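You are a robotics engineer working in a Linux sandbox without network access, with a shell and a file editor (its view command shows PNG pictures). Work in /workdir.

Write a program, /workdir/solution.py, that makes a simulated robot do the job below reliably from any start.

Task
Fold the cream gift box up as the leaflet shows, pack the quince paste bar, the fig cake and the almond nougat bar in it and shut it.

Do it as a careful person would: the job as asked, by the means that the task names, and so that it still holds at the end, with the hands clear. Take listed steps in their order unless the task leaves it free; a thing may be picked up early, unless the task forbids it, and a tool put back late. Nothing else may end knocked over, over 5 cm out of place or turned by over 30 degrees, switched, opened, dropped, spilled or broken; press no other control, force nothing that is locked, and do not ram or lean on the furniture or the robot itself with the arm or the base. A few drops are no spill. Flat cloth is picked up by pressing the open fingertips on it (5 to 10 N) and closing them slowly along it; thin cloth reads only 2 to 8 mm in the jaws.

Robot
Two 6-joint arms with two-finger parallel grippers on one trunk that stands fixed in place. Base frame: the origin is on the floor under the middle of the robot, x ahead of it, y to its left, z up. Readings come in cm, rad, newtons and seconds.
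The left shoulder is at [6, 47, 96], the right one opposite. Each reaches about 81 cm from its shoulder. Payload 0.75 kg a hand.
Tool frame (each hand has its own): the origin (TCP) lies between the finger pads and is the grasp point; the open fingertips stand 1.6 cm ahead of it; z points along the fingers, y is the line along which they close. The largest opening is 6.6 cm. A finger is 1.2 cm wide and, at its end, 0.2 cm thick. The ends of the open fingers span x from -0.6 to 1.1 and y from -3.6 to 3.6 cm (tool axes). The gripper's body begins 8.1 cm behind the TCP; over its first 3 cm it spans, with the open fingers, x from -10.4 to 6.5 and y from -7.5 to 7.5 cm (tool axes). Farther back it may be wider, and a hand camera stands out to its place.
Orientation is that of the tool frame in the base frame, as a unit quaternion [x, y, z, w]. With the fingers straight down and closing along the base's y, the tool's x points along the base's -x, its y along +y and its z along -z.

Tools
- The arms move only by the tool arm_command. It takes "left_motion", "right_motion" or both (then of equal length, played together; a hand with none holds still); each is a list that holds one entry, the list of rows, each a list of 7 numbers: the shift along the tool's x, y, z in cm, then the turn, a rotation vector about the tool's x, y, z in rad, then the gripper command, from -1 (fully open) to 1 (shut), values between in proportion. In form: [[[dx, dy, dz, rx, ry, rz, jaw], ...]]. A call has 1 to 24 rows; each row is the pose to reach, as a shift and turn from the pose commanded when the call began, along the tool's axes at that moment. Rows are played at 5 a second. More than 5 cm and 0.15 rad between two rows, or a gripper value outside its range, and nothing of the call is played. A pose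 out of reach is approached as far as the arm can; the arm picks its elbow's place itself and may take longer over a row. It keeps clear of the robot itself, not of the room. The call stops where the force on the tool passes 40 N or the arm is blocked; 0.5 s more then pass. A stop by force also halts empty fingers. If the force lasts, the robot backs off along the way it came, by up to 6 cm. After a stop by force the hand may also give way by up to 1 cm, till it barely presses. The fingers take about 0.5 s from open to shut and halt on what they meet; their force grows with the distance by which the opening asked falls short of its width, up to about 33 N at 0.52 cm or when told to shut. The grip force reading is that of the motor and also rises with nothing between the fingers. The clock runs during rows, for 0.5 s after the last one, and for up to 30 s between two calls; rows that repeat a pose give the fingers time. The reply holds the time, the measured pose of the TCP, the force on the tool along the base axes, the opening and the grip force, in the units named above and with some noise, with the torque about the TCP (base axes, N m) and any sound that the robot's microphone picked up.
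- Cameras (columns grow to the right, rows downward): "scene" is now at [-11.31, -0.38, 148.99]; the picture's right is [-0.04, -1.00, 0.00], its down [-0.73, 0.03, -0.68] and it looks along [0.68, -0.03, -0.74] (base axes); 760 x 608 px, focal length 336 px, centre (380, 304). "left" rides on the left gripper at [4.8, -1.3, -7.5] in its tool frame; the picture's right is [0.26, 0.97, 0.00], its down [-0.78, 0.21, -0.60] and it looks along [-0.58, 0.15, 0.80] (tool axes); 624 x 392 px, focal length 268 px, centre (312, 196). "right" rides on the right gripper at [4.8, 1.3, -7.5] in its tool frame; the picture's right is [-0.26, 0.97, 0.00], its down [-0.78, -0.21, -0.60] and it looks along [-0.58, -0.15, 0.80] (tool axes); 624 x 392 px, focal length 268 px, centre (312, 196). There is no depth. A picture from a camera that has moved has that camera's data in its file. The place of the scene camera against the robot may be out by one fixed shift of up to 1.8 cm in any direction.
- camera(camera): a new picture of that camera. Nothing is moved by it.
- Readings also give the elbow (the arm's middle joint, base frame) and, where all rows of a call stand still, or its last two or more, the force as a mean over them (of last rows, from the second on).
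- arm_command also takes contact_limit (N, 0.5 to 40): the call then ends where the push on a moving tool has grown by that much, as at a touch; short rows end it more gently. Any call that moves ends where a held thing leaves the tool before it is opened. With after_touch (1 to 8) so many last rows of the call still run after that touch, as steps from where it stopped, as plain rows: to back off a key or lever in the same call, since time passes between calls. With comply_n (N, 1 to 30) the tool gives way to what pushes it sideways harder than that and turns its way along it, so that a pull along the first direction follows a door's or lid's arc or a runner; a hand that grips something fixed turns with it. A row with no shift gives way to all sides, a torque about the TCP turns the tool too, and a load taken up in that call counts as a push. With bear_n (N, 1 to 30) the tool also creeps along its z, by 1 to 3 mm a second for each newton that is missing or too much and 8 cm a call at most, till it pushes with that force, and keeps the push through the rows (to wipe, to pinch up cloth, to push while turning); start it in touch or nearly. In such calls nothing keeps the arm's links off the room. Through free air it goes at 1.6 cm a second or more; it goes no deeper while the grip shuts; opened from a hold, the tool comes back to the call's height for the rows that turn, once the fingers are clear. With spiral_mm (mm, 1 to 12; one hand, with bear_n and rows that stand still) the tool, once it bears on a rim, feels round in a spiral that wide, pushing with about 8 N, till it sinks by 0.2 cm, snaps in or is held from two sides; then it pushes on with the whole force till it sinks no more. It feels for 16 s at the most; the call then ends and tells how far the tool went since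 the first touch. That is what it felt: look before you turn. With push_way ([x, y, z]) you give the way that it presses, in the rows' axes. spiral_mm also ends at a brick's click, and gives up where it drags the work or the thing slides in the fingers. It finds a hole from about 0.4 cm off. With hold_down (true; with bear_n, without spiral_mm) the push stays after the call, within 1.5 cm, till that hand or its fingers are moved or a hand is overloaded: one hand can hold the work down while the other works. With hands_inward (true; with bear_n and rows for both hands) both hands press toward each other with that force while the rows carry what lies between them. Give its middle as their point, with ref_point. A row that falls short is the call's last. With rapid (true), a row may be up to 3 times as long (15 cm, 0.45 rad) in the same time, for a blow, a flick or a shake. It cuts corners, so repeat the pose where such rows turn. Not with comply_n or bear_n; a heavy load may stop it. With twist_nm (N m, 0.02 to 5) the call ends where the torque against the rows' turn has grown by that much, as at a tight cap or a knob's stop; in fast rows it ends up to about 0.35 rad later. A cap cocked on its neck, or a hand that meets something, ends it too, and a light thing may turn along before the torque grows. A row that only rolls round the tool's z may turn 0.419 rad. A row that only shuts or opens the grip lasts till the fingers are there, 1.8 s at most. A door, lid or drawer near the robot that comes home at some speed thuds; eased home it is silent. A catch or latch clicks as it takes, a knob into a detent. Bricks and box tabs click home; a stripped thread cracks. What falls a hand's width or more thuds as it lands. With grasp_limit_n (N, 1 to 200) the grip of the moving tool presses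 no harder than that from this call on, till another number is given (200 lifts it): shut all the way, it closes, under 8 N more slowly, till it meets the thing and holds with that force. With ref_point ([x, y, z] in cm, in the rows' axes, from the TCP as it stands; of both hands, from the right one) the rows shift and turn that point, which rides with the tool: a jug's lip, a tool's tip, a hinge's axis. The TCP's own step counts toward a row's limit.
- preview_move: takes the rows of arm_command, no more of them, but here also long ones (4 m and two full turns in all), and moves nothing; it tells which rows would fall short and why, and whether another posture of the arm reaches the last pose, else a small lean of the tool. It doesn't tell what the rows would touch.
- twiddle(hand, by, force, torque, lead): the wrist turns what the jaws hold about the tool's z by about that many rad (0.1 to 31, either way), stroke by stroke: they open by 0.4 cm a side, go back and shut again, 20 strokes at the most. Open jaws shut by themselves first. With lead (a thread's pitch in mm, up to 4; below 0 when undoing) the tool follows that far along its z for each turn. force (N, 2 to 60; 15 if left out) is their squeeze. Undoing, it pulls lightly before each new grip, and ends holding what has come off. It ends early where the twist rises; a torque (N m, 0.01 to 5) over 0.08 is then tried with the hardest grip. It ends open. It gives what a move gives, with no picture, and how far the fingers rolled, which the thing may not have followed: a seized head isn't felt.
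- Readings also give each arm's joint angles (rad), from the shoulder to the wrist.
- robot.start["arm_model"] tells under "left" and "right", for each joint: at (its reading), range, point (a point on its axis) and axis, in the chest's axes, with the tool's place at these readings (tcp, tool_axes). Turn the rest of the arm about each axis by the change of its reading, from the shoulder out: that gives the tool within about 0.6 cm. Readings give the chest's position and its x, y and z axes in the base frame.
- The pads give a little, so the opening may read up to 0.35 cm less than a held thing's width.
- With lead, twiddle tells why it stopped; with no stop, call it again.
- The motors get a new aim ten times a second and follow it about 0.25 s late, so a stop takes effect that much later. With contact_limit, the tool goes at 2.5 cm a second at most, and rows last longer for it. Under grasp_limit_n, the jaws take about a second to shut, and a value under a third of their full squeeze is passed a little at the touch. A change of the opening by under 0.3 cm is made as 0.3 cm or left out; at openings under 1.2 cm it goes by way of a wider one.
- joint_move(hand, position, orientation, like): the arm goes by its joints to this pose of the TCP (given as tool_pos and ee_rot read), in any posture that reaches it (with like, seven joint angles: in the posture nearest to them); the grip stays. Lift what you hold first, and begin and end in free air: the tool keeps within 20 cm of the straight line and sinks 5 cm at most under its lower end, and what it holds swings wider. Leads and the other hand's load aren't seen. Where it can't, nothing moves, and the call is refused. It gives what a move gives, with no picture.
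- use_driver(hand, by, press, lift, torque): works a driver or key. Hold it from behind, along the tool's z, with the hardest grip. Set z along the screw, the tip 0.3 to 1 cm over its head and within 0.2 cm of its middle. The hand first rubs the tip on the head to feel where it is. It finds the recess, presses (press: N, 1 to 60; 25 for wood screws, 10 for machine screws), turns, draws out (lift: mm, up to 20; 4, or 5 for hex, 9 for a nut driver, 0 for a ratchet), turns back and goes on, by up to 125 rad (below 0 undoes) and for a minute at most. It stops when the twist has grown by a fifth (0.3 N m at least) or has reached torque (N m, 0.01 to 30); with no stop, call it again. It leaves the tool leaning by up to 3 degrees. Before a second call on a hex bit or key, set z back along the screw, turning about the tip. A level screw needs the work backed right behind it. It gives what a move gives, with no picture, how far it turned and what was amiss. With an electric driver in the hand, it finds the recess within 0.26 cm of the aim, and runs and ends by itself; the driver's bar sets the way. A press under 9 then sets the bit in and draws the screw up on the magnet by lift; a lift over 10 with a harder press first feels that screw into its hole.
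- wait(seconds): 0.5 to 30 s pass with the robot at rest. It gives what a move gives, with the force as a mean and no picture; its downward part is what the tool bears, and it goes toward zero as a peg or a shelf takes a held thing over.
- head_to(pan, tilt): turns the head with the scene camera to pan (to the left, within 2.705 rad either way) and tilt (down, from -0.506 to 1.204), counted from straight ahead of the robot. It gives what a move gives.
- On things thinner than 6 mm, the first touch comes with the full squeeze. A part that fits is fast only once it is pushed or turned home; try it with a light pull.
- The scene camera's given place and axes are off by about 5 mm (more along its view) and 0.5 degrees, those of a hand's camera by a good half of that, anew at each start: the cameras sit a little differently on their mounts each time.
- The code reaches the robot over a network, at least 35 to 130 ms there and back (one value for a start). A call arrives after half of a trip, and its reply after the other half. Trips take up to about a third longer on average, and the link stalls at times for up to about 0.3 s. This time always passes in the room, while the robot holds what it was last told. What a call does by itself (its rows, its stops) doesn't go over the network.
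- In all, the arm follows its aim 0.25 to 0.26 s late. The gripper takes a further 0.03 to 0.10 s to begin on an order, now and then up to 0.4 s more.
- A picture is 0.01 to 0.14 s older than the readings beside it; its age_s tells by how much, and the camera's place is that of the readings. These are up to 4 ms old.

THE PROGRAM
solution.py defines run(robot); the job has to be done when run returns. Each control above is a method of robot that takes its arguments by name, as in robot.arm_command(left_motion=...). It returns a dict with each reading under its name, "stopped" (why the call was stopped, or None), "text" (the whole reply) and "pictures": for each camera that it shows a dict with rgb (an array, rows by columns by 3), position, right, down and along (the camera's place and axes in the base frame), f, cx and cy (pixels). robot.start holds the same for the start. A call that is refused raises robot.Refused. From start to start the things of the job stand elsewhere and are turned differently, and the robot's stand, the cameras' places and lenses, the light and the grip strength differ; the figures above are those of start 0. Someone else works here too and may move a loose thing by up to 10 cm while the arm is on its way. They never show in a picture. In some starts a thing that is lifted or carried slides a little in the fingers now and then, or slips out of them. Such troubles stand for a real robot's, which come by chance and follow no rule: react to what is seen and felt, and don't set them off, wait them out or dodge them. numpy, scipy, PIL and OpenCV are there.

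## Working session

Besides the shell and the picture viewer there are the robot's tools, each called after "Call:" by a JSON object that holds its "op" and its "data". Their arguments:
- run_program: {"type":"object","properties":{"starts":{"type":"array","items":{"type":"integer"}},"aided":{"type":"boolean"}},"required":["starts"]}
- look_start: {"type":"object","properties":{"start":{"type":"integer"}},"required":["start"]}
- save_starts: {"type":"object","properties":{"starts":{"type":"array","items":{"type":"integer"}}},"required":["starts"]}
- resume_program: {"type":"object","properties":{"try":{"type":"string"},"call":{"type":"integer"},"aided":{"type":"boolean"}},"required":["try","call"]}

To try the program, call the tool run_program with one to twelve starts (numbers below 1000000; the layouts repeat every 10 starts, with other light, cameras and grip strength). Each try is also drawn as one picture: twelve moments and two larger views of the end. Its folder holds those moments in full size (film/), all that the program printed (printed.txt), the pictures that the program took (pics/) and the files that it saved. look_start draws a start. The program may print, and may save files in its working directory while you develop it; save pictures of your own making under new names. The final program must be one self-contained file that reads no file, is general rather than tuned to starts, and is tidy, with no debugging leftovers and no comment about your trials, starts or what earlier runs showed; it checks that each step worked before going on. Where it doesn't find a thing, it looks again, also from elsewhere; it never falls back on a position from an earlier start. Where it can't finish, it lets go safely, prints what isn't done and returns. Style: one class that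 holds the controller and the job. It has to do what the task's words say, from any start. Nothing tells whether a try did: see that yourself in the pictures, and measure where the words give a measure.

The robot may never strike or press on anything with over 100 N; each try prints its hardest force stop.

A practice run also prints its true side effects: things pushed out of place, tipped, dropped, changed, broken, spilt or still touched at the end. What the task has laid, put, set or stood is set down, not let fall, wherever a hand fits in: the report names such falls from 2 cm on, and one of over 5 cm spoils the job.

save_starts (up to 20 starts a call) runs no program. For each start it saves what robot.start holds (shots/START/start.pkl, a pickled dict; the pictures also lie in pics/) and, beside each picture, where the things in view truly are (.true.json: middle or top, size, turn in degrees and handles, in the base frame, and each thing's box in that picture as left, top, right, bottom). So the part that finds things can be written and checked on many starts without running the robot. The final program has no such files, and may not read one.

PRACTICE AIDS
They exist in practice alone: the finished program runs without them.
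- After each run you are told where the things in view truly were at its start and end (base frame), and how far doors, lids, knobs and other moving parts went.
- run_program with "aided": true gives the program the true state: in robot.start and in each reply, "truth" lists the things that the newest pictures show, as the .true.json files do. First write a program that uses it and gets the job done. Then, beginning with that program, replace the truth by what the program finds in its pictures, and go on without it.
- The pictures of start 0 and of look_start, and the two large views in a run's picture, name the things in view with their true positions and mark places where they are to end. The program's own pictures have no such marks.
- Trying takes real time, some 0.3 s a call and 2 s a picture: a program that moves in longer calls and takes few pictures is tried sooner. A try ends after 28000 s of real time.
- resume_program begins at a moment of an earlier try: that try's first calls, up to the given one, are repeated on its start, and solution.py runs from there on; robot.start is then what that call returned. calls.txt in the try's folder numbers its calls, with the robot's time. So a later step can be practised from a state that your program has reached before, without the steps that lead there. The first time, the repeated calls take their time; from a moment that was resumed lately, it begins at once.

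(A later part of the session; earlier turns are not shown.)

Call:
{"op": "run_program", "data": {"starts": [70,71,72,73,74,75,76,77,78,79]}}

```text
start 70: the program ran to its end; ended at 1231 s after 700 calls; force stops 1, the hardest at 40 N; side effects: none; picture: runs/110_start70/film.png
truly, at the start (base frame, cm): cream gift box middle [48.4, -1.8, 74.1], turned 120.0 degrees; quince paste bar middle [40.0, 30.3, 75.0], turned 85.0 degrees; cream gift box inside top [48.1, -2.0, 74.3], turned 120.0 degrees; fig cake middle [51.2, 41.6, 75.0], turned -37.0 degrees; almond nougat bar middle [66.9, -39.6, 75.0], turned 100.0 degrees; cream gift box right inner wall middle [38.9, 14.5, 74.1], turned to 0.0 degrees (shut 90.0, open 0.0); cream gift box lid middle [34.1, -10.3, 74.1], turned to -0.0 degrees (shut 90.0, open 0.0); cream gift box tuck flap middle [27.3, -14.2, 74.1], turned to -0.0 degrees (shut 90.0, open 0.0); cream gift box right wall top middle [40.3, 11.9, 74.1], turned to 0.0 degrees (shut 90.0, open 0.0); cream gift box left lid wing middle [39.6, -19.9, 74.1], turned to 0.0 degrees (shut 90.0, open 0.0); cream gift box back wall middle [41.2, -6.1, 74.1], turned to -0.0 degrees (shut 90.0, open 0.0); cream gift box right outer wall middle [41.9, 9.4, 74.1], turned to 0.0 degrees (shut 90.0, open 0.0); cream gift box right lid wing middle [28.3, -0.7, 74.1], turned to 0.0 degrees (shut 90.0, open 0.0); cream gift box right front ear middle [49.2, 13.1, 74.1], turned to -0.0 degrees (shut 90.0, open 0.0); cream gift box right back ear middle [35.0, 4.8, 74.1], turned to 0.0 degrees (shut 90.0, open 0.0); cream gift box left back ear middle [47.6, -16.8, 74.1], turned to 0.0 degrees (shut 90.0, open 0.0)
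truly, at the end (base frame, cm): cream gift box left wall top middle [39.9, 11.4, 79.4], turned to 93.0 degrees (shut 90.0, open 0.0); cream gift box left outer wall middle [39.8, 11.8, 76.8], turned to 89.5 degrees (shut 90.0, open 0.0); cream gift box left inner wall middle [39.9, 11.0, 76.8], turned to 86.2 degrees (shut 90.0, open 0.0); cream gift box left lid wing middle [39.9, 10.3, 77.3], turned to 99.3 degrees (shut 90.0, open 0.0); cream gift box right wall top middle [41.2, -8.6, 79.4], turned to 92.5 degrees (shut 90.0, open 0.0); cream gift box right outer wall middle [41.2, -8.9, 76.8], turned to 89.5 degrees (shut 90.0, open 0.0); cream gift box right inner wall middle [41.1, -8.2, 76.8], turned to 86.7 degrees (shut 90.0, open 0.0)
truly, parts that move: cream gift box right inner wall turns from 90 (shut) to 0 (open) degrees: 0 at the start, 0 to 110.4 on the way, 86.7 at the end; cream gift box lid turns from 90 (shut) to 0 (open) degrees: -0 at the start, -2.4 to 91.5 on the way, 91.5 at the end; cream gift box tuck flap turns from 90 (shut) to 0 (open) degrees: -0 at the start, -1.2 to 102.9 on the way, 88 at the end; cream gift box right wall top turns from 90 (shut) to 0 (open) degrees: 0 at the start, -0.1 to 98.2 on the way, 92.5 at the end; cream gift box left lid wing turns from 90 (shut) to 0 (open) degrees: 0 at the start, -7 to 172 on the way, 99.3 at the end; cream gift box back wall turns from 90 (shut) to 0 (open) degrees: -0 at the start, -0.2 to 95.6 on the way, 90.9 at the end; cream gift box right outer wall turns from 90 (shut) to 0 (open) degrees: 0 at the start, -0.1 to 90.5 on the way, 89.5 at the end; cream gift box right lid wing turns from 90 (shut) to 0 (open) degrees: 0 at the start, -1.5 to 172 on the way, 95.2 at the end
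laying out the work: the packets could not be laid out of the way
shutting the lid: the left hand has missed the card
shutting the lid: the left hand has missed the card
shutting the lid: the box has moved
The box is folded, packed and shut.

start 71: the program ran to its end; ended at 938 s after 527 calls; force stops 0; side effects: none; picture: runs/110_start71/film.png
truly, at the start (base frame, cm): cream gift box middle [47.6, -7.7, 74.1], turned 72.0 degrees; quince paste bar middle [32.7, 29.9, 75.0], turned -76.0 degrees; cream gift box inside top [47.2, -7.5, 74.3], turned 72.0 degrees; fig cake middle [44.8, 33.4, 75.0], turned -57.0 degrees; almond nougat bar middle [34.9, -42.9, 75.0], turned -22.0 degrees; cream gift box left back ear middle [35.9, -17.1, 74.1], turned to 0.0 degrees (shut 90.0, open 0.0); cream gift box left outer wall middle [43.7, -20.0, 74.1], turned to -0.0 degrees (shut 90.0, open 0.0); cream gift box left wall top middle [42.7, -22.9, 74.1], turned to 0.0 degrees (shut 90.0, open 0.0); cream gift box back wall middle [39.6, -5.1, 74.1], turned to -0.0 degrees (shut 90.0, open 0.0); cream gift box left lid wing middle [28.2, -13.2, 74.1], turned to 0.0 degrees (shut 90.0, open 0.0); cream gift box left inner wall middle [41.9, -25.7, 74.1], turned to 0.0 degrees (shut 90.0, open 0.0); cream gift box right lid wing middle [35.0, 8.0, 74.1], turned to 0.0 degrees (shut 90.0, open 0.0); cream gift box lid middle [31.7, -2.6, 74.1], turned to -0.0 degrees (shut 90.0, open 0.0); cream gift box left front ear middle [51.7, -22.1, 74.1], turned to -0.0 degrees (shut 90.0, open 0.0); cream gift box right back ear middle [43.5, 6.8, 74.1], turned to 0.0 degrees (shut 90.0, open 0.0); cream gift box front wall middle [55.6, -10.2,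 74.1], turned to 0.0 degrees (shut 90.0, open 0.0)
truly, at the end (base frame, cm): cream gift box left wall top middle [36.9, 9.9, 79.4], turned to 93.2 degrees (shut 90.0, open 0.0); cream gift box right wall top middle [37.0, -10.2, 79.4], turned to 93.5 degrees (shut 90.0, open 0.0); cream gift box left outer wall middle [36.9, 10.2, 76.8], turned to 89.5 degrees (shut 90.0, open 0.0); cream gift box right outer wall middle [37.0, -10.5, 76.8], turned to 89.5 degrees (shut 90.0, open 0.0); cream gift box left inner wall middle [36.9, 9.5, 76.8], turned to 86.1 degrees (shut 90.0, open 0.0); cream gift box left lid wing middle [36.8, 8.8, 77.3], turned to 98.6 degrees (shut 90.0, open 0.0); cream gift box right inner wall middle [37.0, -9.8, 76.8], turned to 85.7 degrees (shut 90.0, open 0.0)
truly, parts that move: cream gift box left back ear turns from 90 (shut) to 0 (open) degrees: 0 at the start, -35.6 to 155.5 on the way, 89.5 at the end; cream gift box left outer wall turns from 90 (shut) to 0 (open) degrees: -0 at the start, -0 to 90.6 on the way, 89.5 at the end; cream gift box left wall top turns from 90 (shut) to 0 (open) degrees: 0 at the start, 0 to 97.9 on the way, 93.2 at the end; cream gift box back wall turns from 90 (shut) to 0 (open) degrees: -0 at the start, -0 to 91.5 on the way, 91.4 at the end; cream gift box left lid wing turns from 90 (shut) to 0 (open) degrees: 0 at the start, -3.7 to 172 on the way, 98.6 at the end; cream gift box left inner wall turns from 90 (shut) to 0 (open) degrees: 0 at the start, 0 to 111.2 on the way, 86.1 at the end; cream gift box right lid wing turns from 90 (shut) to 0 (open) degrees: 0 at the start, -1.5 to 172 on the way, 95.2 at the end; cream gift box lid turns from 90 (shut) to 0 (open) degrees: -0 at the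 start, -1.3 to 91 on the way, 91 at the end
The box is folded, packed and shut.

start 72: the program ran to its end; ended at 697 s after 409 calls; force stops 0; side effects: none; picture: runs/110_start72/film.png
truly, at the start (base frame, cm): cream gift box middle [36.6, -7.9, 74.1], turned -44.0 degrees; quince paste bar middle [27.1, 31.3, 75.0], turned 73.0 degrees; cream gift box inside top [36.8, -7.6, 74.3], turned -44.0 degrees; fig cake middle [53.3, 30.1, 75.0], turned 14.0 degrees; almond nougat bar middle [26.2, -26.9, 75.0], turned -43.0 degrees; cream gift box front wall middle [30.7, -13.9, 74.1], turned to 0.0 degrees (shut 90.0, open 0.0); cream gift box right front ear middle [39.8, -22.5, 74.1], turned to -0.0 degrees (shut 90.0, open 0.0); cream gift box left back ear middle [33.4, 6.8, 74.1], turned to 0.0 degrees (shut 90.0, open 0.0); cream gift box left lid wing middle [40.3, 11.9, 74.1], turned to 0.0 degrees (shut 90.0, open 0.0); cream gift box left front ear middle [21.8, -5.1, 74.1], turned to -0.0 degrees (shut 90.0, open 0.0); cream gift box right outer wall middle [45.9, -16.9, 74.1], turned to -0.0 degrees (shut 90.0, open 0.0); cream gift box left inner wall middle [23.0, 5.3, 74.1], turned to 0.0 degrees (shut 90.0, open 0.0); cream gift box left wall top middle [25.1, 3.3, 74.1], turned to 0.0 degrees (shut 90.0, open 0.0); cream gift box right wall top middle [48.0, -19.0, 74.1], turned to 0.0 degrees (shut 90.0, open 0.0); cream gift box left outer wall middle [27.2, 1.2, 74.1], turned to -0.0 degrees (shut 90.0, open 0.0); cream gift box back wall middle [42.4, -1.8, 74.1], turned to -0.0 degrees (shut 90.0, open 0.0)
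truly, at the end (base frame, cm): cream gift box middle [37.0, 0.3, 74.1], turned -92.0 degrees; quince paste bar middle [33.6, 46.7, 75.0], turned 49.0 degrees; cream gift box inside top [37.4, 0.3, 74.3], turned -92.0 degrees; fig cake middle [37.5, 5.2, 75.3], turned -1.0 degrees; almond nougat bar middle [33.8, -45.7, 75.0], turned -50.0 degrees; cream gift box right lid wing middle [42.7, -11.0, 85.2], turned to -1.2 degrees (shut 90.0, open 0.0); cream gift box left lid wing middle [43.3, 11.2, 85.2], turned to -1.6 degrees (shut 90.0, open 0.0); cream gift box right wall top middle [36.7, -9.8, 79.4], turned to 92.8 degrees (shut 90.0, open 0.0); cream gift box left wall top middle [37.3, 10.3, 79.4], turned to 93.6 degrees (shut 90.0, open 0.0); cream gift box right outer wall middle [36.7, -10.1, 76.8], turned to 89.5 degrees (shut 90.0, open 0.0); cream gift box right inner wall middle [36.7, -9.4, 76.8], turned to 86.4 degrees (shut 90.0, open 0.0); cream gift box left outer wall middle [37.3, 10.6, 76.8], turned to 89.5 degrees (shut 90.0, open 0.0); cream gift box left inner wall middle [37.3, 9.9, 76.8], turned to 85.6 degrees (shut 90.0, open 0.0); cream gift box tuck flap middle [43.1, 0.1, 92.9], turned to 0.1 degrees (shut 90.0, open 0.0)
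truly, parts that move: cream gift box front wall turns from 90 (shut) to 0 (open) degrees: 0 at the start, 0 to 137.2 on the way, 90.5 at the end; cream gift box right front ear turns from 90 (shut) to 0 (open) degrees: -0 at the start, -1.9 to 153.3 on the way, 89.5 at the end; cream gift box left back ear turns from 90 (shut) to 0 (open) degrees: 0 at the start, -37.4 to 155.5 on the way, 89.5 at the end; cream gift box left lid wing turns from 90 (shut) to 0 (open) degrees: 0 at the start, -1.6 to 35.4 on the way, -1.6 at the end; cream gift box left front ear turns from 90 (shut) to 0 (open) degrees: -0 at the start, -2.4 to 150.1 on the way, 89.5 at the end; cream gift box right outer wall turns from 90 (shut) to 0 (open) degrees: -0 at the start, -0.1 to 90.5 on the way, 89.5 at the end; cream gift box left inner wall turns from 90 (shut) to 0 (open) degrees: 0 at the start, 0 to 110 on the way, 85.6 at the end; cream gift box left wall top turns from 90 (shut) to 0 (open) degrees: 0 at the start, 0 to 97.9 on the way, 93.6 at the end
packing: the quince paste bar cannot be carried into the box
packing: the quince paste bar cannot be carried into the box
packing: the quince paste bar cannot be carried into the box
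packing: the quince paste bar cannot be carried into the box
Giving up, since packing did not work. Not done: packing, creasing the lid's flaps, shutting the lid, pressing the lid home.

start 73: the program ran to its end; ended at 893 s after 515 calls; force stops 0; side effects: none; picture: runs/110_start73/film.png
truly, at the start (base frame, cm): cream gift box middle [30.9, 16.6, 74.1], turned -117.0 degrees; quince paste bar middle [55.2, 33.1, 75.0], turned -3.0 degrees; cream gift box inside top [31.3, 16.5, 74.3], turned -117.0 degrees; fig cake middle [33.7, 40.4, 75.0], turned 36.0 degrees; almond nougat bar middle [23.1, -28.1, 75.0], turned 67.0 degrees; cream gift box right back ear middle [32.6, 1.7, 74.1], turned to 0.0 degrees (shut 90.0, open 0.0); cream gift box right wall top middle [23.7, 2.4, 74.1], turned to 0.0 degrees (shut 90.0, open 0.0); cream gift box right outer wall middle [25.0, 5.0, 74.1], turned to -0.0 degrees (shut 90.0, open 0.0); cream gift box right inner wall middle [22.4, -0.2, 74.1], turned to 0.0 degrees (shut 90.0, open 0.0); cream gift box right lid wing middle [40.9, -0.9, 74.1], turned to 0.0 degrees (shut 90.0, open 0.0); cream gift box back wall middle [38.4, 12.8, 74.1], turned to -0.0 degrees (shut 90.0, open 0.0); cream gift box left front ear middle [29.2, 31.5, 74.1], turned to -0.0 degrees (shut 90.0, open 0.0); cream gift box lid middle [45.8, 9.1, 74.1], turned to -0.0 degrees (shut 90.0, open 0.0); cream gift box left inner wall middle [39.4, 33.5, 74.1], turned to 0.0 degrees (shut 90.0, open 0.0); cream gift box left wall top middle [38.1, 30.9, 74.1], turned to 0.0 degrees (shut 90.0, open 0.0); cream gift box left outer wall middle [36.8, 28.2, 74.1], turned to -0.0 degrees (shut 90.0, open 0.0)
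truly, at the end (base frame, cm): cream gift box left wall top middle [37.0, 10.7, 79.4], turned to 93.5 degrees (shut 90.0, open 0.0); cream gift box right wall top middle [37.8, -9.3, 79.4], turned to 93.5 degrees (shut 90.0, open 0.0); cream gift box left outer wall middle [36.9, 11.0, 76.8], turned to 89.5 degrees (shut 90.0, open 0.0); cream gift box left inner wall middle [37.0, 10.3, 76.8], turned to 85.7 degrees (shut 90.0, open 0.0); cream gift box left lid wing middle [37.0, 9.6, 77.3], turned to 97.9 degrees (shut 90.0, open 0.0); cream gift box right outer wall middle [37.8, -9.7, 76.8], turned to 89.5 degrees (shut 90.0, open 0.0); cream gift box right inner wall middle [37.8, -9.0, 76.8], turned to 85.7 degrees (shut 90.0, open 0.0)
truly, parts that move: cream gift box right back ear turns from 90 (shut) to 0 (open) degrees: 0 at the start, -68.9 to 159.5 on the way, 89.5 at the end; cream gift box right wall top turns from 90 (shut) to 0 (open) degrees: 0 at the start, 0 to 98.7 on the way, 93.5 at the end; cream gift box right outer wall turns from 90 (shut) to 0 (open) degrees: -0 at the start, -0.1 to 90.5 on the way, 89.5 at the end; cream gift box right inner wall turns from 90 (shut) to 0 (open) degrees: 0 at the start, 0 to 110.1 on the way, 85.7 at the end; cream gift box right lid wing turns from 90 (shut) to 0 (open) degrees: 0 at the start, -1.5 to 172 on the way, 95 at the end; cream gift box back wall turns from 90 (shut) to 0 (open) degrees: -0 at the start, -0 to 91.5 on the way, 90.9 at the end; cream gift box left front ear turns from 90 (shut) to 0 (open) degrees: -0 at the start, -2.3 to 152.7 on the way, 89.5 at the end; cream gift box lid turns from 90 (shut) to 0 (open) degrees: -0 at the start, -1.6 to 91.5 on the way, 91.5 at the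 end
The box is folded, packed and shut.

start 74: the program ran to its end; ended at 940 s after 514 calls; force stops 0; side effects: none; picture: runs/110_start74/film.png
truly, at the start (base frame, cm): cream gift box middle [41.7, 4.0, 74.1], turned 58.0 degrees; quince paste bar middle [36.4, 33.8, 75.0], turned -92.0 degrees; cream gift box inside top [41.4, 4.2, 74.3], turned 58.0 degrees; fig cake middle [47.3, 35.9, 75.0], turned 32.0 degrees; almond nougat bar middle [36.7, -27.5, 75.0], turned 77.0 degrees; cream gift box left outer wall middle [34.8, -7.0, 74.1], turned to -0.0 degrees (shut 90.0, open 0.0); cream gift box left wall top middle [33.2, -9.5, 74.1], turned to 0.0 degrees (shut 90.0, open 0.0); cream gift box left inner wall middle [31.6, -12.0, 74.1], turned to 0.0 degrees (shut 90.0, open 0.0); cream gift box left back ear middle [28.1, -2.1, 74.1], turned to 0.0 degrees (shut 90.0, open 0.0); cream gift box left front ear middle [42.0, -11.0, 74.1], turned to -0.0 degrees (shut 90.0, open 0.0); cream gift box back wall middle [34.6, 8.5, 74.1], turned to -0.0 degrees (shut 90.0, open 0.0); cream gift box front wall middle [48.8, -0.4, 74.1], turned to 0.0 degrees (shut 90.0, open 0.0); cream gift box left lid wing middle [21.6, 3.6, 74.1], turned to 0.0 degrees (shut 90.0, open 0.0); cream gift box lid middle [27.7, 12.9, 74.1], turned to -0.0 degrees (shut 90.0, open 0.0); cream gift box right lid wing middle [33.5, 22.4, 74.1], turned to 0.0 degrees (shut 90.0, open 0.0); cream gift box right back ear middle [41.4, 19.0, 74.1], turned to 0.0 degrees (shut 90.0, open 0.0)
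truly, at the end (base frame, cm): cream gift box left wall top middle [37.1, 10.2, 79.4], turned to 92.9 degrees (shut 90.0, open 0.0); cream gift box right wall top middle [37.3, -9.9, 79.4], turned to 93.7 degrees (shut 90.0, open 0.0); cream gift box left outer wall middle [37.1, 10.5, 76.8], turned to 89.5 degrees (shut 90.0, open 0.0); cream gift box right outer wall middle [37.3, -10.2, 76.8], turned to 89.5 degrees (shut 90.0, open 0.0); cream gift box left inner wall middle [37.1, 9.8, 76.8], turned to 86.3 degrees (shut 90.0, open 0.0); cream gift box right inner wall middle [37.3, -9.5, 76.8], turned to 85.6 degrees (shut 90.0, open 0.0); cream gift box left lid wing middle [37.1, 9.1, 77.3], turned to 98.5 degrees (shut 90.0, open 0.0)
truly, parts that move: cream gift box left outer wall turns from 90 (shut) to 0 (open) degrees: -0 at the start, -1 to 90.6 on the way, 89.5 at the end; cream gift box left wall top turns from 90 (shut) to 0 (open) degrees: 0 at the start, 0 to 97.8 on the way, 92.9 at the end; cream gift box left inner wall turns from 90 (shut) to 0 (open) degrees: 0 at the start, 0 to 110.6 on the way, 86.3 at the end; cream gift box left back ear turns from 90 (shut) to 0 (open) degrees: 0 at the start, -31.2 to 153.4 on the way, 89.5 at the end; cream gift box left front ear turns from 90 (shut) to 0 (open) degrees: -0 at the start, -2.6 to 152.2 on the way, 89.5 at the end; cream gift box back wall turns from 90 (shut) to 0 (open) degrees: -0 at the start, -0 to 94.8 on the way, 91.3 at the end; cream gift box front wall turns from 90 (shut) to 0 (open) degrees: 0 at the start, 0 to 137.5 on the way, 89.1 at the end; cream gift box left lid wing turns from 90 (shut) to 0 (open) degrees: 0 at the start, -4.7 to 172 on the way, 98.5 at the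 end
The box is folded, packed and shut.

start 75: the program ran to its end; ended at 960 s after 526 calls; force stops 0; side effects: none; picture: runs/110_start75/film.png
truly, at the start (base frame, cm): cream gift box middle [48.5, 5.8, 74.1], turned 57.0 degrees; quince paste bar middle [44.3, 40.0, 75.0], turned -64.0 degrees; cream gift box inside top [48.2, 6.0, 74.3], turned 57.0 degrees; fig cake middle [32.2, 31.6, 75.0], turned 17.0 degrees; almond nougat bar middle [43.9, -26.6, 75.0], turned 55.0 degrees; cream gift box left back ear middle [34.8, -0.2, 74.1], turned to 0.0 degrees (shut 90.0, open 0.0); cream gift box left inner wall middle [38.2, -10.0, 74.1], turned to 0.0 degrees (shut 90.0, open 0.0); cream gift box left wall top middle [39.8, -7.6, 74.1], turned to 0.0 degrees (shut 90.0, open 0.0); cream gift box left lid wing middle [28.4, 5.6, 74.1], turned to 0.0 degrees (shut 90.0, open 0.0); cream gift box right lid wing middle [40.5, 24.3, 74.1], turned to 0.0 degrees (shut 90.0, open 0.0); cream gift box left outer wall middle [41.5, -5.1, 74.1], turned to -0.0 degrees (shut 90.0, open 0.0); cream gift box tuck flap middle [28.0, 19.2, 74.1], turned to -0.0 degrees (shut 90.0, open 0.0); cream gift box lid middle [34.6, 14.9, 74.1], turned to -0.0 degrees (shut 90.0, open 0.0); cream gift box right back ear middle [48.4, 20.8, 74.1], turned to 0.0 degrees (shut 90.0, open 0.0); cream gift box back wall middle [41.5, 10.4, 74.1], turned to -0.0 degrees (shut 90.0, open 0.0); cream gift box left front ear middle [48.7, -9.2, 74.1], turned to -0.0 degrees (shut 90.0, open 0.0)
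truly, at the end (base frame, cm): cream gift box right wall top middle [37.7, -10.1, 79.4], turned to 93.4 degrees (shut 90.0, open 0.0); cream gift box left wall top middle [37.8, 10.0, 79.4], turned to 93.2 degrees (shut 90.0, open 0.0); cream gift box right outer wall middle [37.7, -10.4, 76.8], turned to 89.5 degrees (shut 90.0, open 0.0); cream gift box left outer wall middle [37.8, 10.3, 76.8], turned to 89.5 degrees (shut 90.0, open 0.0); cream gift box right inner wall middle [37.7, -9.7, 76.8], turned to 85.9 degrees (shut 90.0, open 0.0); cream gift box left inner wall middle [37.8, 9.6, 76.8], turned to 86.0 degrees (shut 90.0, open 0.0); cream gift box left lid wing middle [37.8, 8.8, 77.3], turned to 98.3 degrees (shut 90.0, open 0.0)
truly, parts that move: cream gift box left back ear turns from 90 (shut) to 0 (open) degrees: 0 at the start, -33.8 to 155.8 on the way, 89.5 at the end; cream gift box left inner wall turns from 90 (shut) to 0 (open) degrees: 0 at the start, 0 to 111.5 on the way, 86 at the end; cream gift box left wall top turns from 90 (shut) to 0 (open) degrees: 0 at the start, 0 to 98.1 on the way, 93.2 at the end; cream gift box left lid wing turns from 90 (shut) to 0 (open) degrees: 0 at the start, -4.3 to 172 on the way, 98.3 at the end; cream gift box right lid wing turns from 90 (shut) to 0 (open) degrees: 0 at the start, -1.3 to 172 on the way, 97.1 at the end; cream gift box left outer wall turns from 90 (shut) to 0 (open) degrees: -0 at the start, -0 to 90.6 on the way, 89.5 at the end; cream gift box tuck flap turns from 90 (shut) to 0 (open) degrees: -0 at the start, -0.8 to 117.8 on the way, 88.2 at the end; cream gift box lid turns from 90 (shut) to 0 (open) degrees: -0 at the start, -0 to 91.3 on the way, 91.3 at the end
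The box is folded, packed and shut.

start 76: the program ran to its end; ended at 898 s after 504 calls; force stops 0; side effects: none; picture: runs/110_start76/film.png
truly, at the start (base frame, cm): cream gift box middle [31.7, 9.9, 74.1], turned -87.0 degrees; quince paste bar middle [37.3, 34.9, 75.0], turned -173.0 degrees; cream gift box inside top [32.1, 9.9, 74.3], turned -87.0 degrees; fig cake middle [52.8, 33.3, 75.0], turned 13.0 degrees; almond nougat bar middle [44.0, -31.8, 75.0], turned -18.0 degrees; cream gift box right wall top middle [32.4, -6.1, 74.1], turned to 0.0 degrees (shut 90.0, open 0.0); cream gift box right outer wall middle [32.3, -3.1, 74.1], turned to -0.0 degrees (shut 90.0, open 0.0); cream gift box right inner wall middle [32.6, -9.0, 74.1], turned to 0.0 degrees (shut 90.0, open 0.0); cream gift box left inner wall middle [30.8, 28.8, 74.1], turned to 0.0 degrees (shut 90.0, open 0.0); cream gift box left wall top middle [30.9, 25.8, 74.1], turned to 0.0 degrees (shut 90.0, open 0.0); cream gift box left outer wall middle [31.0, 22.9, 74.1], turned to -0.0 degrees (shut 90.0, open 0.0); cream gift box left back ear middle [39.3, 22.8, 74.1], turned to 0.0 degrees (shut 90.0, open 0.0); cream gift box right back ear middle [40.5, -2.2, 74.1], turned to 0.0 degrees (shut 90.0, open 0.0); cream gift box right front ear middle [24.0, -3.0, 74.1], turned to -0.0 degrees (shut 90.0, open 0.0); cream gift box left front ear middle [22.8, 22.0, 74.1], turned to -0.0 degrees (shut 90.0, open 0.0); cream gift box left lid wing middle [47.9, 21.8, 74.1], turned to 0.0 degrees (shut 90.0, open 0.0)
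truly, at the end (base frame, cm): cream gift box right wall top middle [36.7, -10.3, 79.4], turned to 93.5 degrees (shut 90.0, open 0.0); cream gift box left wall top middle [37.4, 9.8, 79.4], turned to 93.6 degrees (shut 90.0, open 0.0); cream gift box right outer wall middle [36.7, -10.6, 76.8], turned to 89.5 degrees (shut 90.0, open 0.0); cream gift box right inner wall middle [36.7, -9.9, 76.8], turned to 85.7 degrees (shut 90.0, open 0.0); cream gift box left outer wall middle [37.4, 10.1, 76.8], turned to 89.5 degrees (shut 90.0, open 0.0); cream gift box left inner wall middle [37.3, 9.4, 76.8], turned to 85.6 degrees (shut 90.0, open 0.0); cream gift box left lid wing middle [37.3, 8.6, 77.3], turned to 98.7 degrees (shut 90.0, open 0.0)
truly, parts that move: cream gift box right wall top turns from 90 (shut) to 0 (open) degrees: 0 at the start, 0 to 98.2 on the way, 93.5 at the end; cream gift box right outer wall turns from 90 (shut) to 0 (open) degrees: -0 at the start, -0.1 to 90.5 on the way, 89.5 at the end; cream gift box right inner wall turns from 90 (shut) to 0 (open) degrees: 0 at the start, -0.1 to 108.6 on the way, 85.7 at the end; cream gift box left inner wall turns from 90 (shut) to 0 (open) degrees: 0 at the start, 0 to 110.3 on the way, 85.6 at the end; cream gift box left wall top turns from 90 (shut) to 0 (open) degrees: 0 at the start, 0 to 98.2 on the way, 93.6 at the end; cream gift box left outer wall turns from 90 (shut) to 0 (open) degrees: -0 at the start, -0 to 90.6 on the way, 89.5 at the end; cream gift box left back ear turns from 90 (shut) to 0 (open) degrees: 0 at the start, -31.5 to 156.4 on the way, 89.5 at the end; cream gift box right back ear turns from 90 (shut) to 0 (open) degrees: 0 at the start, -58 to 159.2 on the way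, 89.5 at the end
The box is folded, packed and shut.

start 77: the program ran to its end; ended at 973 s after 541 calls; force stops 0; side effects: none; picture: runs/110_start77/film.png
truly, at the start (base frame, cm): cream gift box middle [37.3, -10.1, 74.1], turned -60.0 degrees; quince paste bar middle [36.7, 33.9, 75.0], turned -105.0 degrees; cream gift box inside top [37.6, -9.9, 74.3], turned -60.0 degrees; fig cake middle [46.9, 31.6, 75.0], turned 27.0 degrees; almond nougat bar middle [30.0, -37.5, 75.0], turned -171.0 degrees; cream gift box front wall middle [30.1, -14.3, 74.1], turned to 0.0 degrees (shut 90.0, open 0.0); cream gift box right front ear middle [36.4, -25.0, 74.1], turned to -0.0 degrees (shut 90.0, open 0.0); cream gift box right outer wall middle [43.8, -21.3, 74.1], turned to -0.0 degrees (shut 90.0, open 0.0); cream gift box left front ear middle [23.9, -3.4, 74.1], turned to -0.0 degrees (shut 90.0, open 0.0); cream gift box left inner wall middle [27.8, 6.3, 74.1], turned to 0.0 degrees (shut 90.0, open 0.0); cream gift box back wall middle [44.6, -5.8, 74.1], turned to -0.0 degrees (shut 90.0, open 0.0); cream gift box left back ear middle [38.2, 4.9, 74.1], turned to 0.0 degrees (shut 90.0, open 0.0); cream gift box left wall top middle [29.3, 3.8, 74.1], turned to 0.0 degrees (shut 90.0, open 0.0); cream gift box right wall top middle [45.3, -23.9, 74.1], turned to 0.0 degrees (shut 90.0, open 0.0); cream gift box left outer wall middle [30.8, 1.2, 74.1], turned to -0.0 degrees (shut 90.0, open 0.0); cream gift box right inner wall middle [46.8, -26.4, 74.1], turned to 0.0 degrees (shut 90.0, open 0.0)
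truly, at the end (base frame, cm): cream gift box left wall top middle [37.9, 10.5, 79.4], turned to 93.7 degrees (shut 90.0, open 0.0); cream gift box right wall top middle [37.0, -9.5, 79.4], turned to 93.5 degrees (shut 90.0, open 0.0); cream gift box left outer wall middle [37.9, 10.9, 76.8], turned to 89.5 degrees (shut 90.0, open 0.0); cream gift box right outer wall middle [37.0, -9.8, 76.8], turned to 89.5 degrees (shut 90.0, open 0.0); cream gift box left inner wall middle [37.9, 10.1, 76.8], turned to 85.6 degrees (shut 90.0, open 0.0); cream gift box left lid wing middle [37.8, 9.4, 77.3], turned to 98.8 degrees (shut 90.0, open 0.0); cream gift box right inner wall middle [37.1, -9.1, 76.8], turned to 85.8 degrees (shut 90.0, open 0.0)
truly, parts that move: cream gift box front wall turns from 90 (shut) to 0 (open) degrees: 0 at the start, 0 to 137.6 on the way, 89.4 at the end; cream gift box right front ear turns from 90 (shut) to 0 (open) degrees: -0 at the start, -2.3 to 154.9 on the way, 89.5 at the end; cream gift box right outer wall turns from 90 (shut) to 0 (open) degrees: -0 at the start, -0.1 to 90.5 on the way, 89.5 at the end; cream gift box left front ear turns from 90 (shut) to 0 (open) degrees: -0 at the start, -2.7 to 151.3 on the way, 89.5 at the end; cream gift box left inner wall turns from 90 (shut) to 0 (open) degrees: 0 at the start, 0 to 109.7 on the way, 85.6 at the end; cream gift box back wall turns from 90 (shut) to 0 (open) degrees: -0 at the start, -0 to 91.5 on the way, 90.9 at the end; cream gift box left back ear turns from 90 (shut) to 0 (open) degrees: 0 at the start, -30.3 to 154.7 on the way, 89.5 at the end; cream gift box left wall top turns from 90 (shut) to 0 (open) degrees: 0 at the start, 0 to 98.2 on the way, 93.7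 at the end
The box is folded, packed and shut.

start 78: the program ran to its end; ended at 886 s after 501 calls; force stops 0; side effects: none; picture: runs/110_start78/film.png
truly, at the start (base frame, cm): cream gift box middle [35.8, -1.9, 74.1], turned -126.0 degrees; quince paste bar middle [28.2, 29.0, 75.0], turned -36.0 degrees; cream gift box inside top [36.2, -2.1, 74.3], turned -126.0 degrees; fig cake middle [62.7, 31.7, 75.0], turned -33.0 degrees; almond nougat bar middle [37.6, -28.0, 75.0], turned 18.0 degrees; cream gift box left front ear middle [36.5, 13.1, 74.1], turned to -0.0 degrees (shut 90.0, open 0.0); cream gift box front wall middle [29.0, 3.0, 74.1], turned to 0.0 degrees (shut 90.0, open 0.0); cream gift box left outer wall middle [43.4, 8.6, 74.1], turned to -0.0 degrees (shut 90.0, open 0.0); cream gift box right outer wall middle [28.2, -12.4, 74.1], turned to -0.0 degrees (shut 90.0, open 0.0); cream gift box right front ear middle [21.8, -7.2, 74.1], turned to -0.0 degrees (shut 90.0, open 0.0); cream gift box left wall top middle [45.2, 11.1, 74.1], turned to 0.0 degrees (shut 90.0, open 0.0); cream gift box right wall top middle [26.5, -14.9, 74.1], turned to 0.0 degrees (shut 90.0, open 0.0); cream gift box left inner wall middle [46.9, 13.4, 74.1], turned to 0.0 degrees (shut 90.0, open 0.0); cream gift box right inner wall middle [24.8, -17.2, 74.1], turned to 0.0 degrees (shut 90.0, open 0.0); cream gift box right back ear middle [35.2, -16.9, 74.1], turned to 0.0 degrees (shut 90.0, open 0.0); cream gift box back wall middle [42.7, -6.8, 74.1], turned to -0.0 degrees (shut 90.0, open 0.0)
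truly, at the end (base frame, cm): cream gift box right wall top middle [37.5, -10.2, 79.4], turned to 93.2 degrees (shut 90.0, open 0.0); cream gift box left wall top middle [37.2, 9.8, 79.4], turned to 93.6 degrees (shut 90.0, open 0.0); cream gift box right outer wall middle [37.5, -10.5, 76.8], turned to 89.5 degrees (shut 90.0, open 0.0); cream gift box left outer wall middle [37.2, 10.2, 76.8], turned to 89.5 degrees (shut 90.0, open 0.0); cream gift box right inner wall middle [37.5, -9.8, 76.8], turned to 86.0 degrees (shut 90.0, open 0.0); cream gift box left inner wall middle [37.2, 9.4, 76.8], turned to 85.6 degrees (shut 90.0, open 0.0); cream gift box left lid wing middle [37.2, 8.7, 77.3], turned to 98.2 degrees (shut 90.0, open 0.0)
truly, parts that move: cream gift box left front ear turns from 90 (shut) to 0 (open) degrees: -0 at the start, -2.1 to 151.7 on the way, 89.5 at the end; cream gift box front wall turns from 90 (shut) to 0 (open) degrees: 0 at the start, 0 to 137 on the way, 89.1 at the end; cream gift box left outer wall turns from 90 (shut) to 0 (open) degrees: -0 at the start, -0.9 to 90.6 on the way, 89.5 at the end; cream gift box right outer wall turns from 90 (shut) to 0 (open) degrees: -0 at the start, -0.1 to 90.5 on the way, 89.5 at the end; cream gift box right front ear turns from 90 (shut) to 0 (open) degrees: -0 at the start, -1.7 to 149.9 on the way, 89.5 at the end; cream gift box left wall top turns from 90 (shut) to 0 (open) degrees: 0 at the start, 0 to 98.9 on the way, 93.6 at the end; cream gift box right wall top turns from 90 (shut) to 0 (open) degrees: 0 at the start, -0.1 to 98.4 on the way, 93.2 at the end; cream gift box left inner wall turns from 90 (shut) to 0 (open) degrees: 0 at the start, 0 to 110.9 on the way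, 85.6 at the end
The box is folded, packed and shut.

start 79: the program ran to its end; ended at 959 s after 537 calls; force stops 1, the hardest at 40 N; side effects: none; picture: runs/110_start79/film.png
truly, at the start (base frame, cm): cream gift box middle [32.5, 8.6, 74.1], turned -163.0 degrees; quince paste bar middle [30.5, 33.7, 75.0], turned -9.0 degrees; cream gift box inside top [32.6, 8.2, 74.3], turned -163.0 degrees; fig cake middle [51.5, 35.0, 75.0], turned -149.0 degrees; almond nougat bar middle [42.2, -29.0, 75.0], turned 20.0 degrees; cream gift box right back ear middle [23.0, -3.0, 74.1], turned to 0.0 degrees (shut 90.0, open 0.0); cream gift box right lid wing middle [26.9, -10.7, 74.1], turned to 0.0 degrees (shut 90.0, open 0.0); cream gift box back wall middle [35.0, 0.6, 74.1], turned to -0.0 degrees (shut 90.0, open 0.0); cream gift box lid middle [37.5, -7.3, 74.1], turned to -0.0 degrees (shut 90.0, open 0.0); cream gift box right outer wall middle [20.1, 4.7, 74.1], turned to -0.0 degrees (shut 90.0, open 0.0); cream gift box tuck flap middle [39.8, -14.8, 74.1], turned to -0.0 degrees (shut 90.0, open 0.0); cream gift box left lid wing middle [48.1, -4.1, 74.1], turned to 0.0 degrees (shut 90.0, open 0.0); cream gift box left front ear middle [41.9, 20.3, 74.1], turned to -0.0 degrees (shut 90.0, open 0.0); cream gift box left back ear middle [46.9, 4.5, 74.1], turned to 0.0 degrees (shut 90.0, open 0.0); cream gift box front wall middle [30.0, 16.6, 74.1], turned to 0.0 degrees (shut 90.0, open 0.0); cream gift box left outer wall middle [44.9, 12.5, 74.1], turned to -0.0 degrees (shut 90.0, open 0.0)
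truly, at the end (base frame, cm): cream gift box left wall top middle [38.2, 10.0, 79.4], turned to 93.4 degrees (shut 90.0, open 0.0); cream gift box right wall top middle [37.8, -10.0, 79.4], turned to 93.5 degrees (shut 90.0, open 0.0); cream gift box left outer wall middle [38.3, 10.4, 76.8], turned to 89.5 degrees (shut 90.0, open 0.0); cream gift box right outer wall middle [37.8, -10.3, 76.8], turned to 89.5 degrees (shut 90.0, open 0.0); cream gift box left inner wall middle [38.2, 9.7, 76.8], turned to 85.9 degrees (shut 90.0, open 0.0); cream gift box right inner wall middle [37.8, -9.6, 76.8], turned to 85.7 degrees (shut 90.0, open 0.0); cream gift box left lid wing middle [38.2, 8.9, 77.3], turned to 98.5 degrees (shut 90.0, open 0.0)
truly, parts that move: cream gift box right back ear turns from 90 (shut) to 0 (open) degrees: 0 at the start, -61.1 to 156.3 on the way, 89.5 at the end; cream gift box right lid wing turns from 90 (shut) to 0 (open) degrees: 0 at the start, -1.5 to 172 on the way, 95.3 at the end; cream gift box back wall turns from 90 (shut) to 0 (open) degrees: -0 at the start, -0.7 to 91.5 on the way, 91.4 at the end; cream gift box lid turns from 90 (shut) to 0 (open) degrees: -0 at the start, -1.9 to 91 on the way, 91 at the end; cream gift box right outer wall turns from 90 (shut) to 0 (open) degrees: -0 at the start, -0.1 to 90.5 on the way, 89.5 at the end; cream gift box tuck flap turns from 90 (shut) to 0 (open) degrees: -0 at the start, -0.8 to 118.8 on the way, 88.6 at the end; cream gift box left lid wing turns from 90 (shut) to 0 (open) degrees: 0 at the start, -3 to 172 on the way, 98.5 at the end; cream gift box left front ear turns from 90 (shut) to 0 (open) degrees: -0 at the start, -2.7 to 148.4 on the way, 89.5 at the end
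The box is folded, packed and shut.
```

```bash
cd /workdir; cp solution.py /tmp/solution_110.py; ls runs/110_start72 runs/110_start72/film; tail -70 runs/110_start72/calls.txt | tr '\n' ';'; echo; ls runs/110_start72/pics/*.png | tail -30 | xargs -n1 basename | tr '\n' ' '
```

```text
runs/110_start72:
calls.txt
film
film.png
pics
printed.txt
solution.py

runs/110_start72/film:
00_0s.png
01_70s.png
02_116s.png
03_231s.png
04_352s.png
05_450s.png
06_546s.png
07_614s.png
08_649s.png
09_668s.png
10_678s.png
11_697s.png
340 578.7 s arm_command;341 580.2 s arm_command;342 581.8 s arm_command;343 584.2 s arm_command;344 585.5 s arm_command;345 587.2 s arm_command;346 588.8 s arm_command;347 590.3 s arm_command;348 595.4 s arm_command;349 596.5 s arm_command;350 599.1 s arm_command;351 601.1 s arm_command;352 602.4 s arm_command;353 604.2 s arm_command;354 605.5 s arm_command;355 608.1 s arm_command;356 609.9 s arm_command;357 609.9 s camera;358 610.0 s camera;359 610.0 s camera;360 614.0 s arm_command;361 614.1 s camera;362 614.3 s camera;363 615.0 s preview_move;364 619.4 s arm_command;365 620.5 s arm_command;366 620.6 s camera;367 622.4 s arm_command;368 624.6 s arm_command;369 628.5 s arm_command;370 628.6 s camera;371 631.8 s arm_command;372 634.0 s arm_command;373 635.3 s arm_command;374 636.7 s arm_command;375 638.2 s arm_command;376 639.2 s arm_command;377 641.3 s arm_command;378 646.9 s arm_command;379 648.1 s arm_command;380 648.4 s camera;381 648.6 s camera;382 652.4 s arm_command;383 655.7 s arm_command;384 657.5 s arm_command;385 657.5 s camera;386 658.6 s arm_command;387 658.6 s camera;388 658.8 s camera;389 662.6 s arm_command;390 666.0 s arm_command;391 667.7 s arm_command;392 667.8 s camera;393 668.9 s arm_command;394 668.9 s camera;395 669.1 s camera;396 672.8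 s arm_command;397 676.2 s arm_command;398 678.0 s arm_command;399 678.0 s camera;400 679.1 s arm_command;401 679.1 s camera;402 679.3 s camera;403 683.1 s arm_command;404 686.5 s arm_command;405 688.2 s arm_command;406 688.3 s camera;407 691.8 s arm_command;408 695.1 s arm_command;409 696.9 s arm_command;
311_left.png 312_right.png 314_scene.png 319_scene.png 320_left.png 352_scene.png 353_left.png 354_right.png 356_scene.png 361_scene.png 362_right.png 393_scene.png 394_left.png 395_right.png 397_scene.png 398_scene.png 402_left.png 406_scene.png 416_scene.png 417_scene.png 421_scene.png 423_scene.png 424_scene.png 428_scene.png 430_scene.png 431_scene.png 435_scene.png 437_scene.png 438_scene.png 442_scene.png 
```

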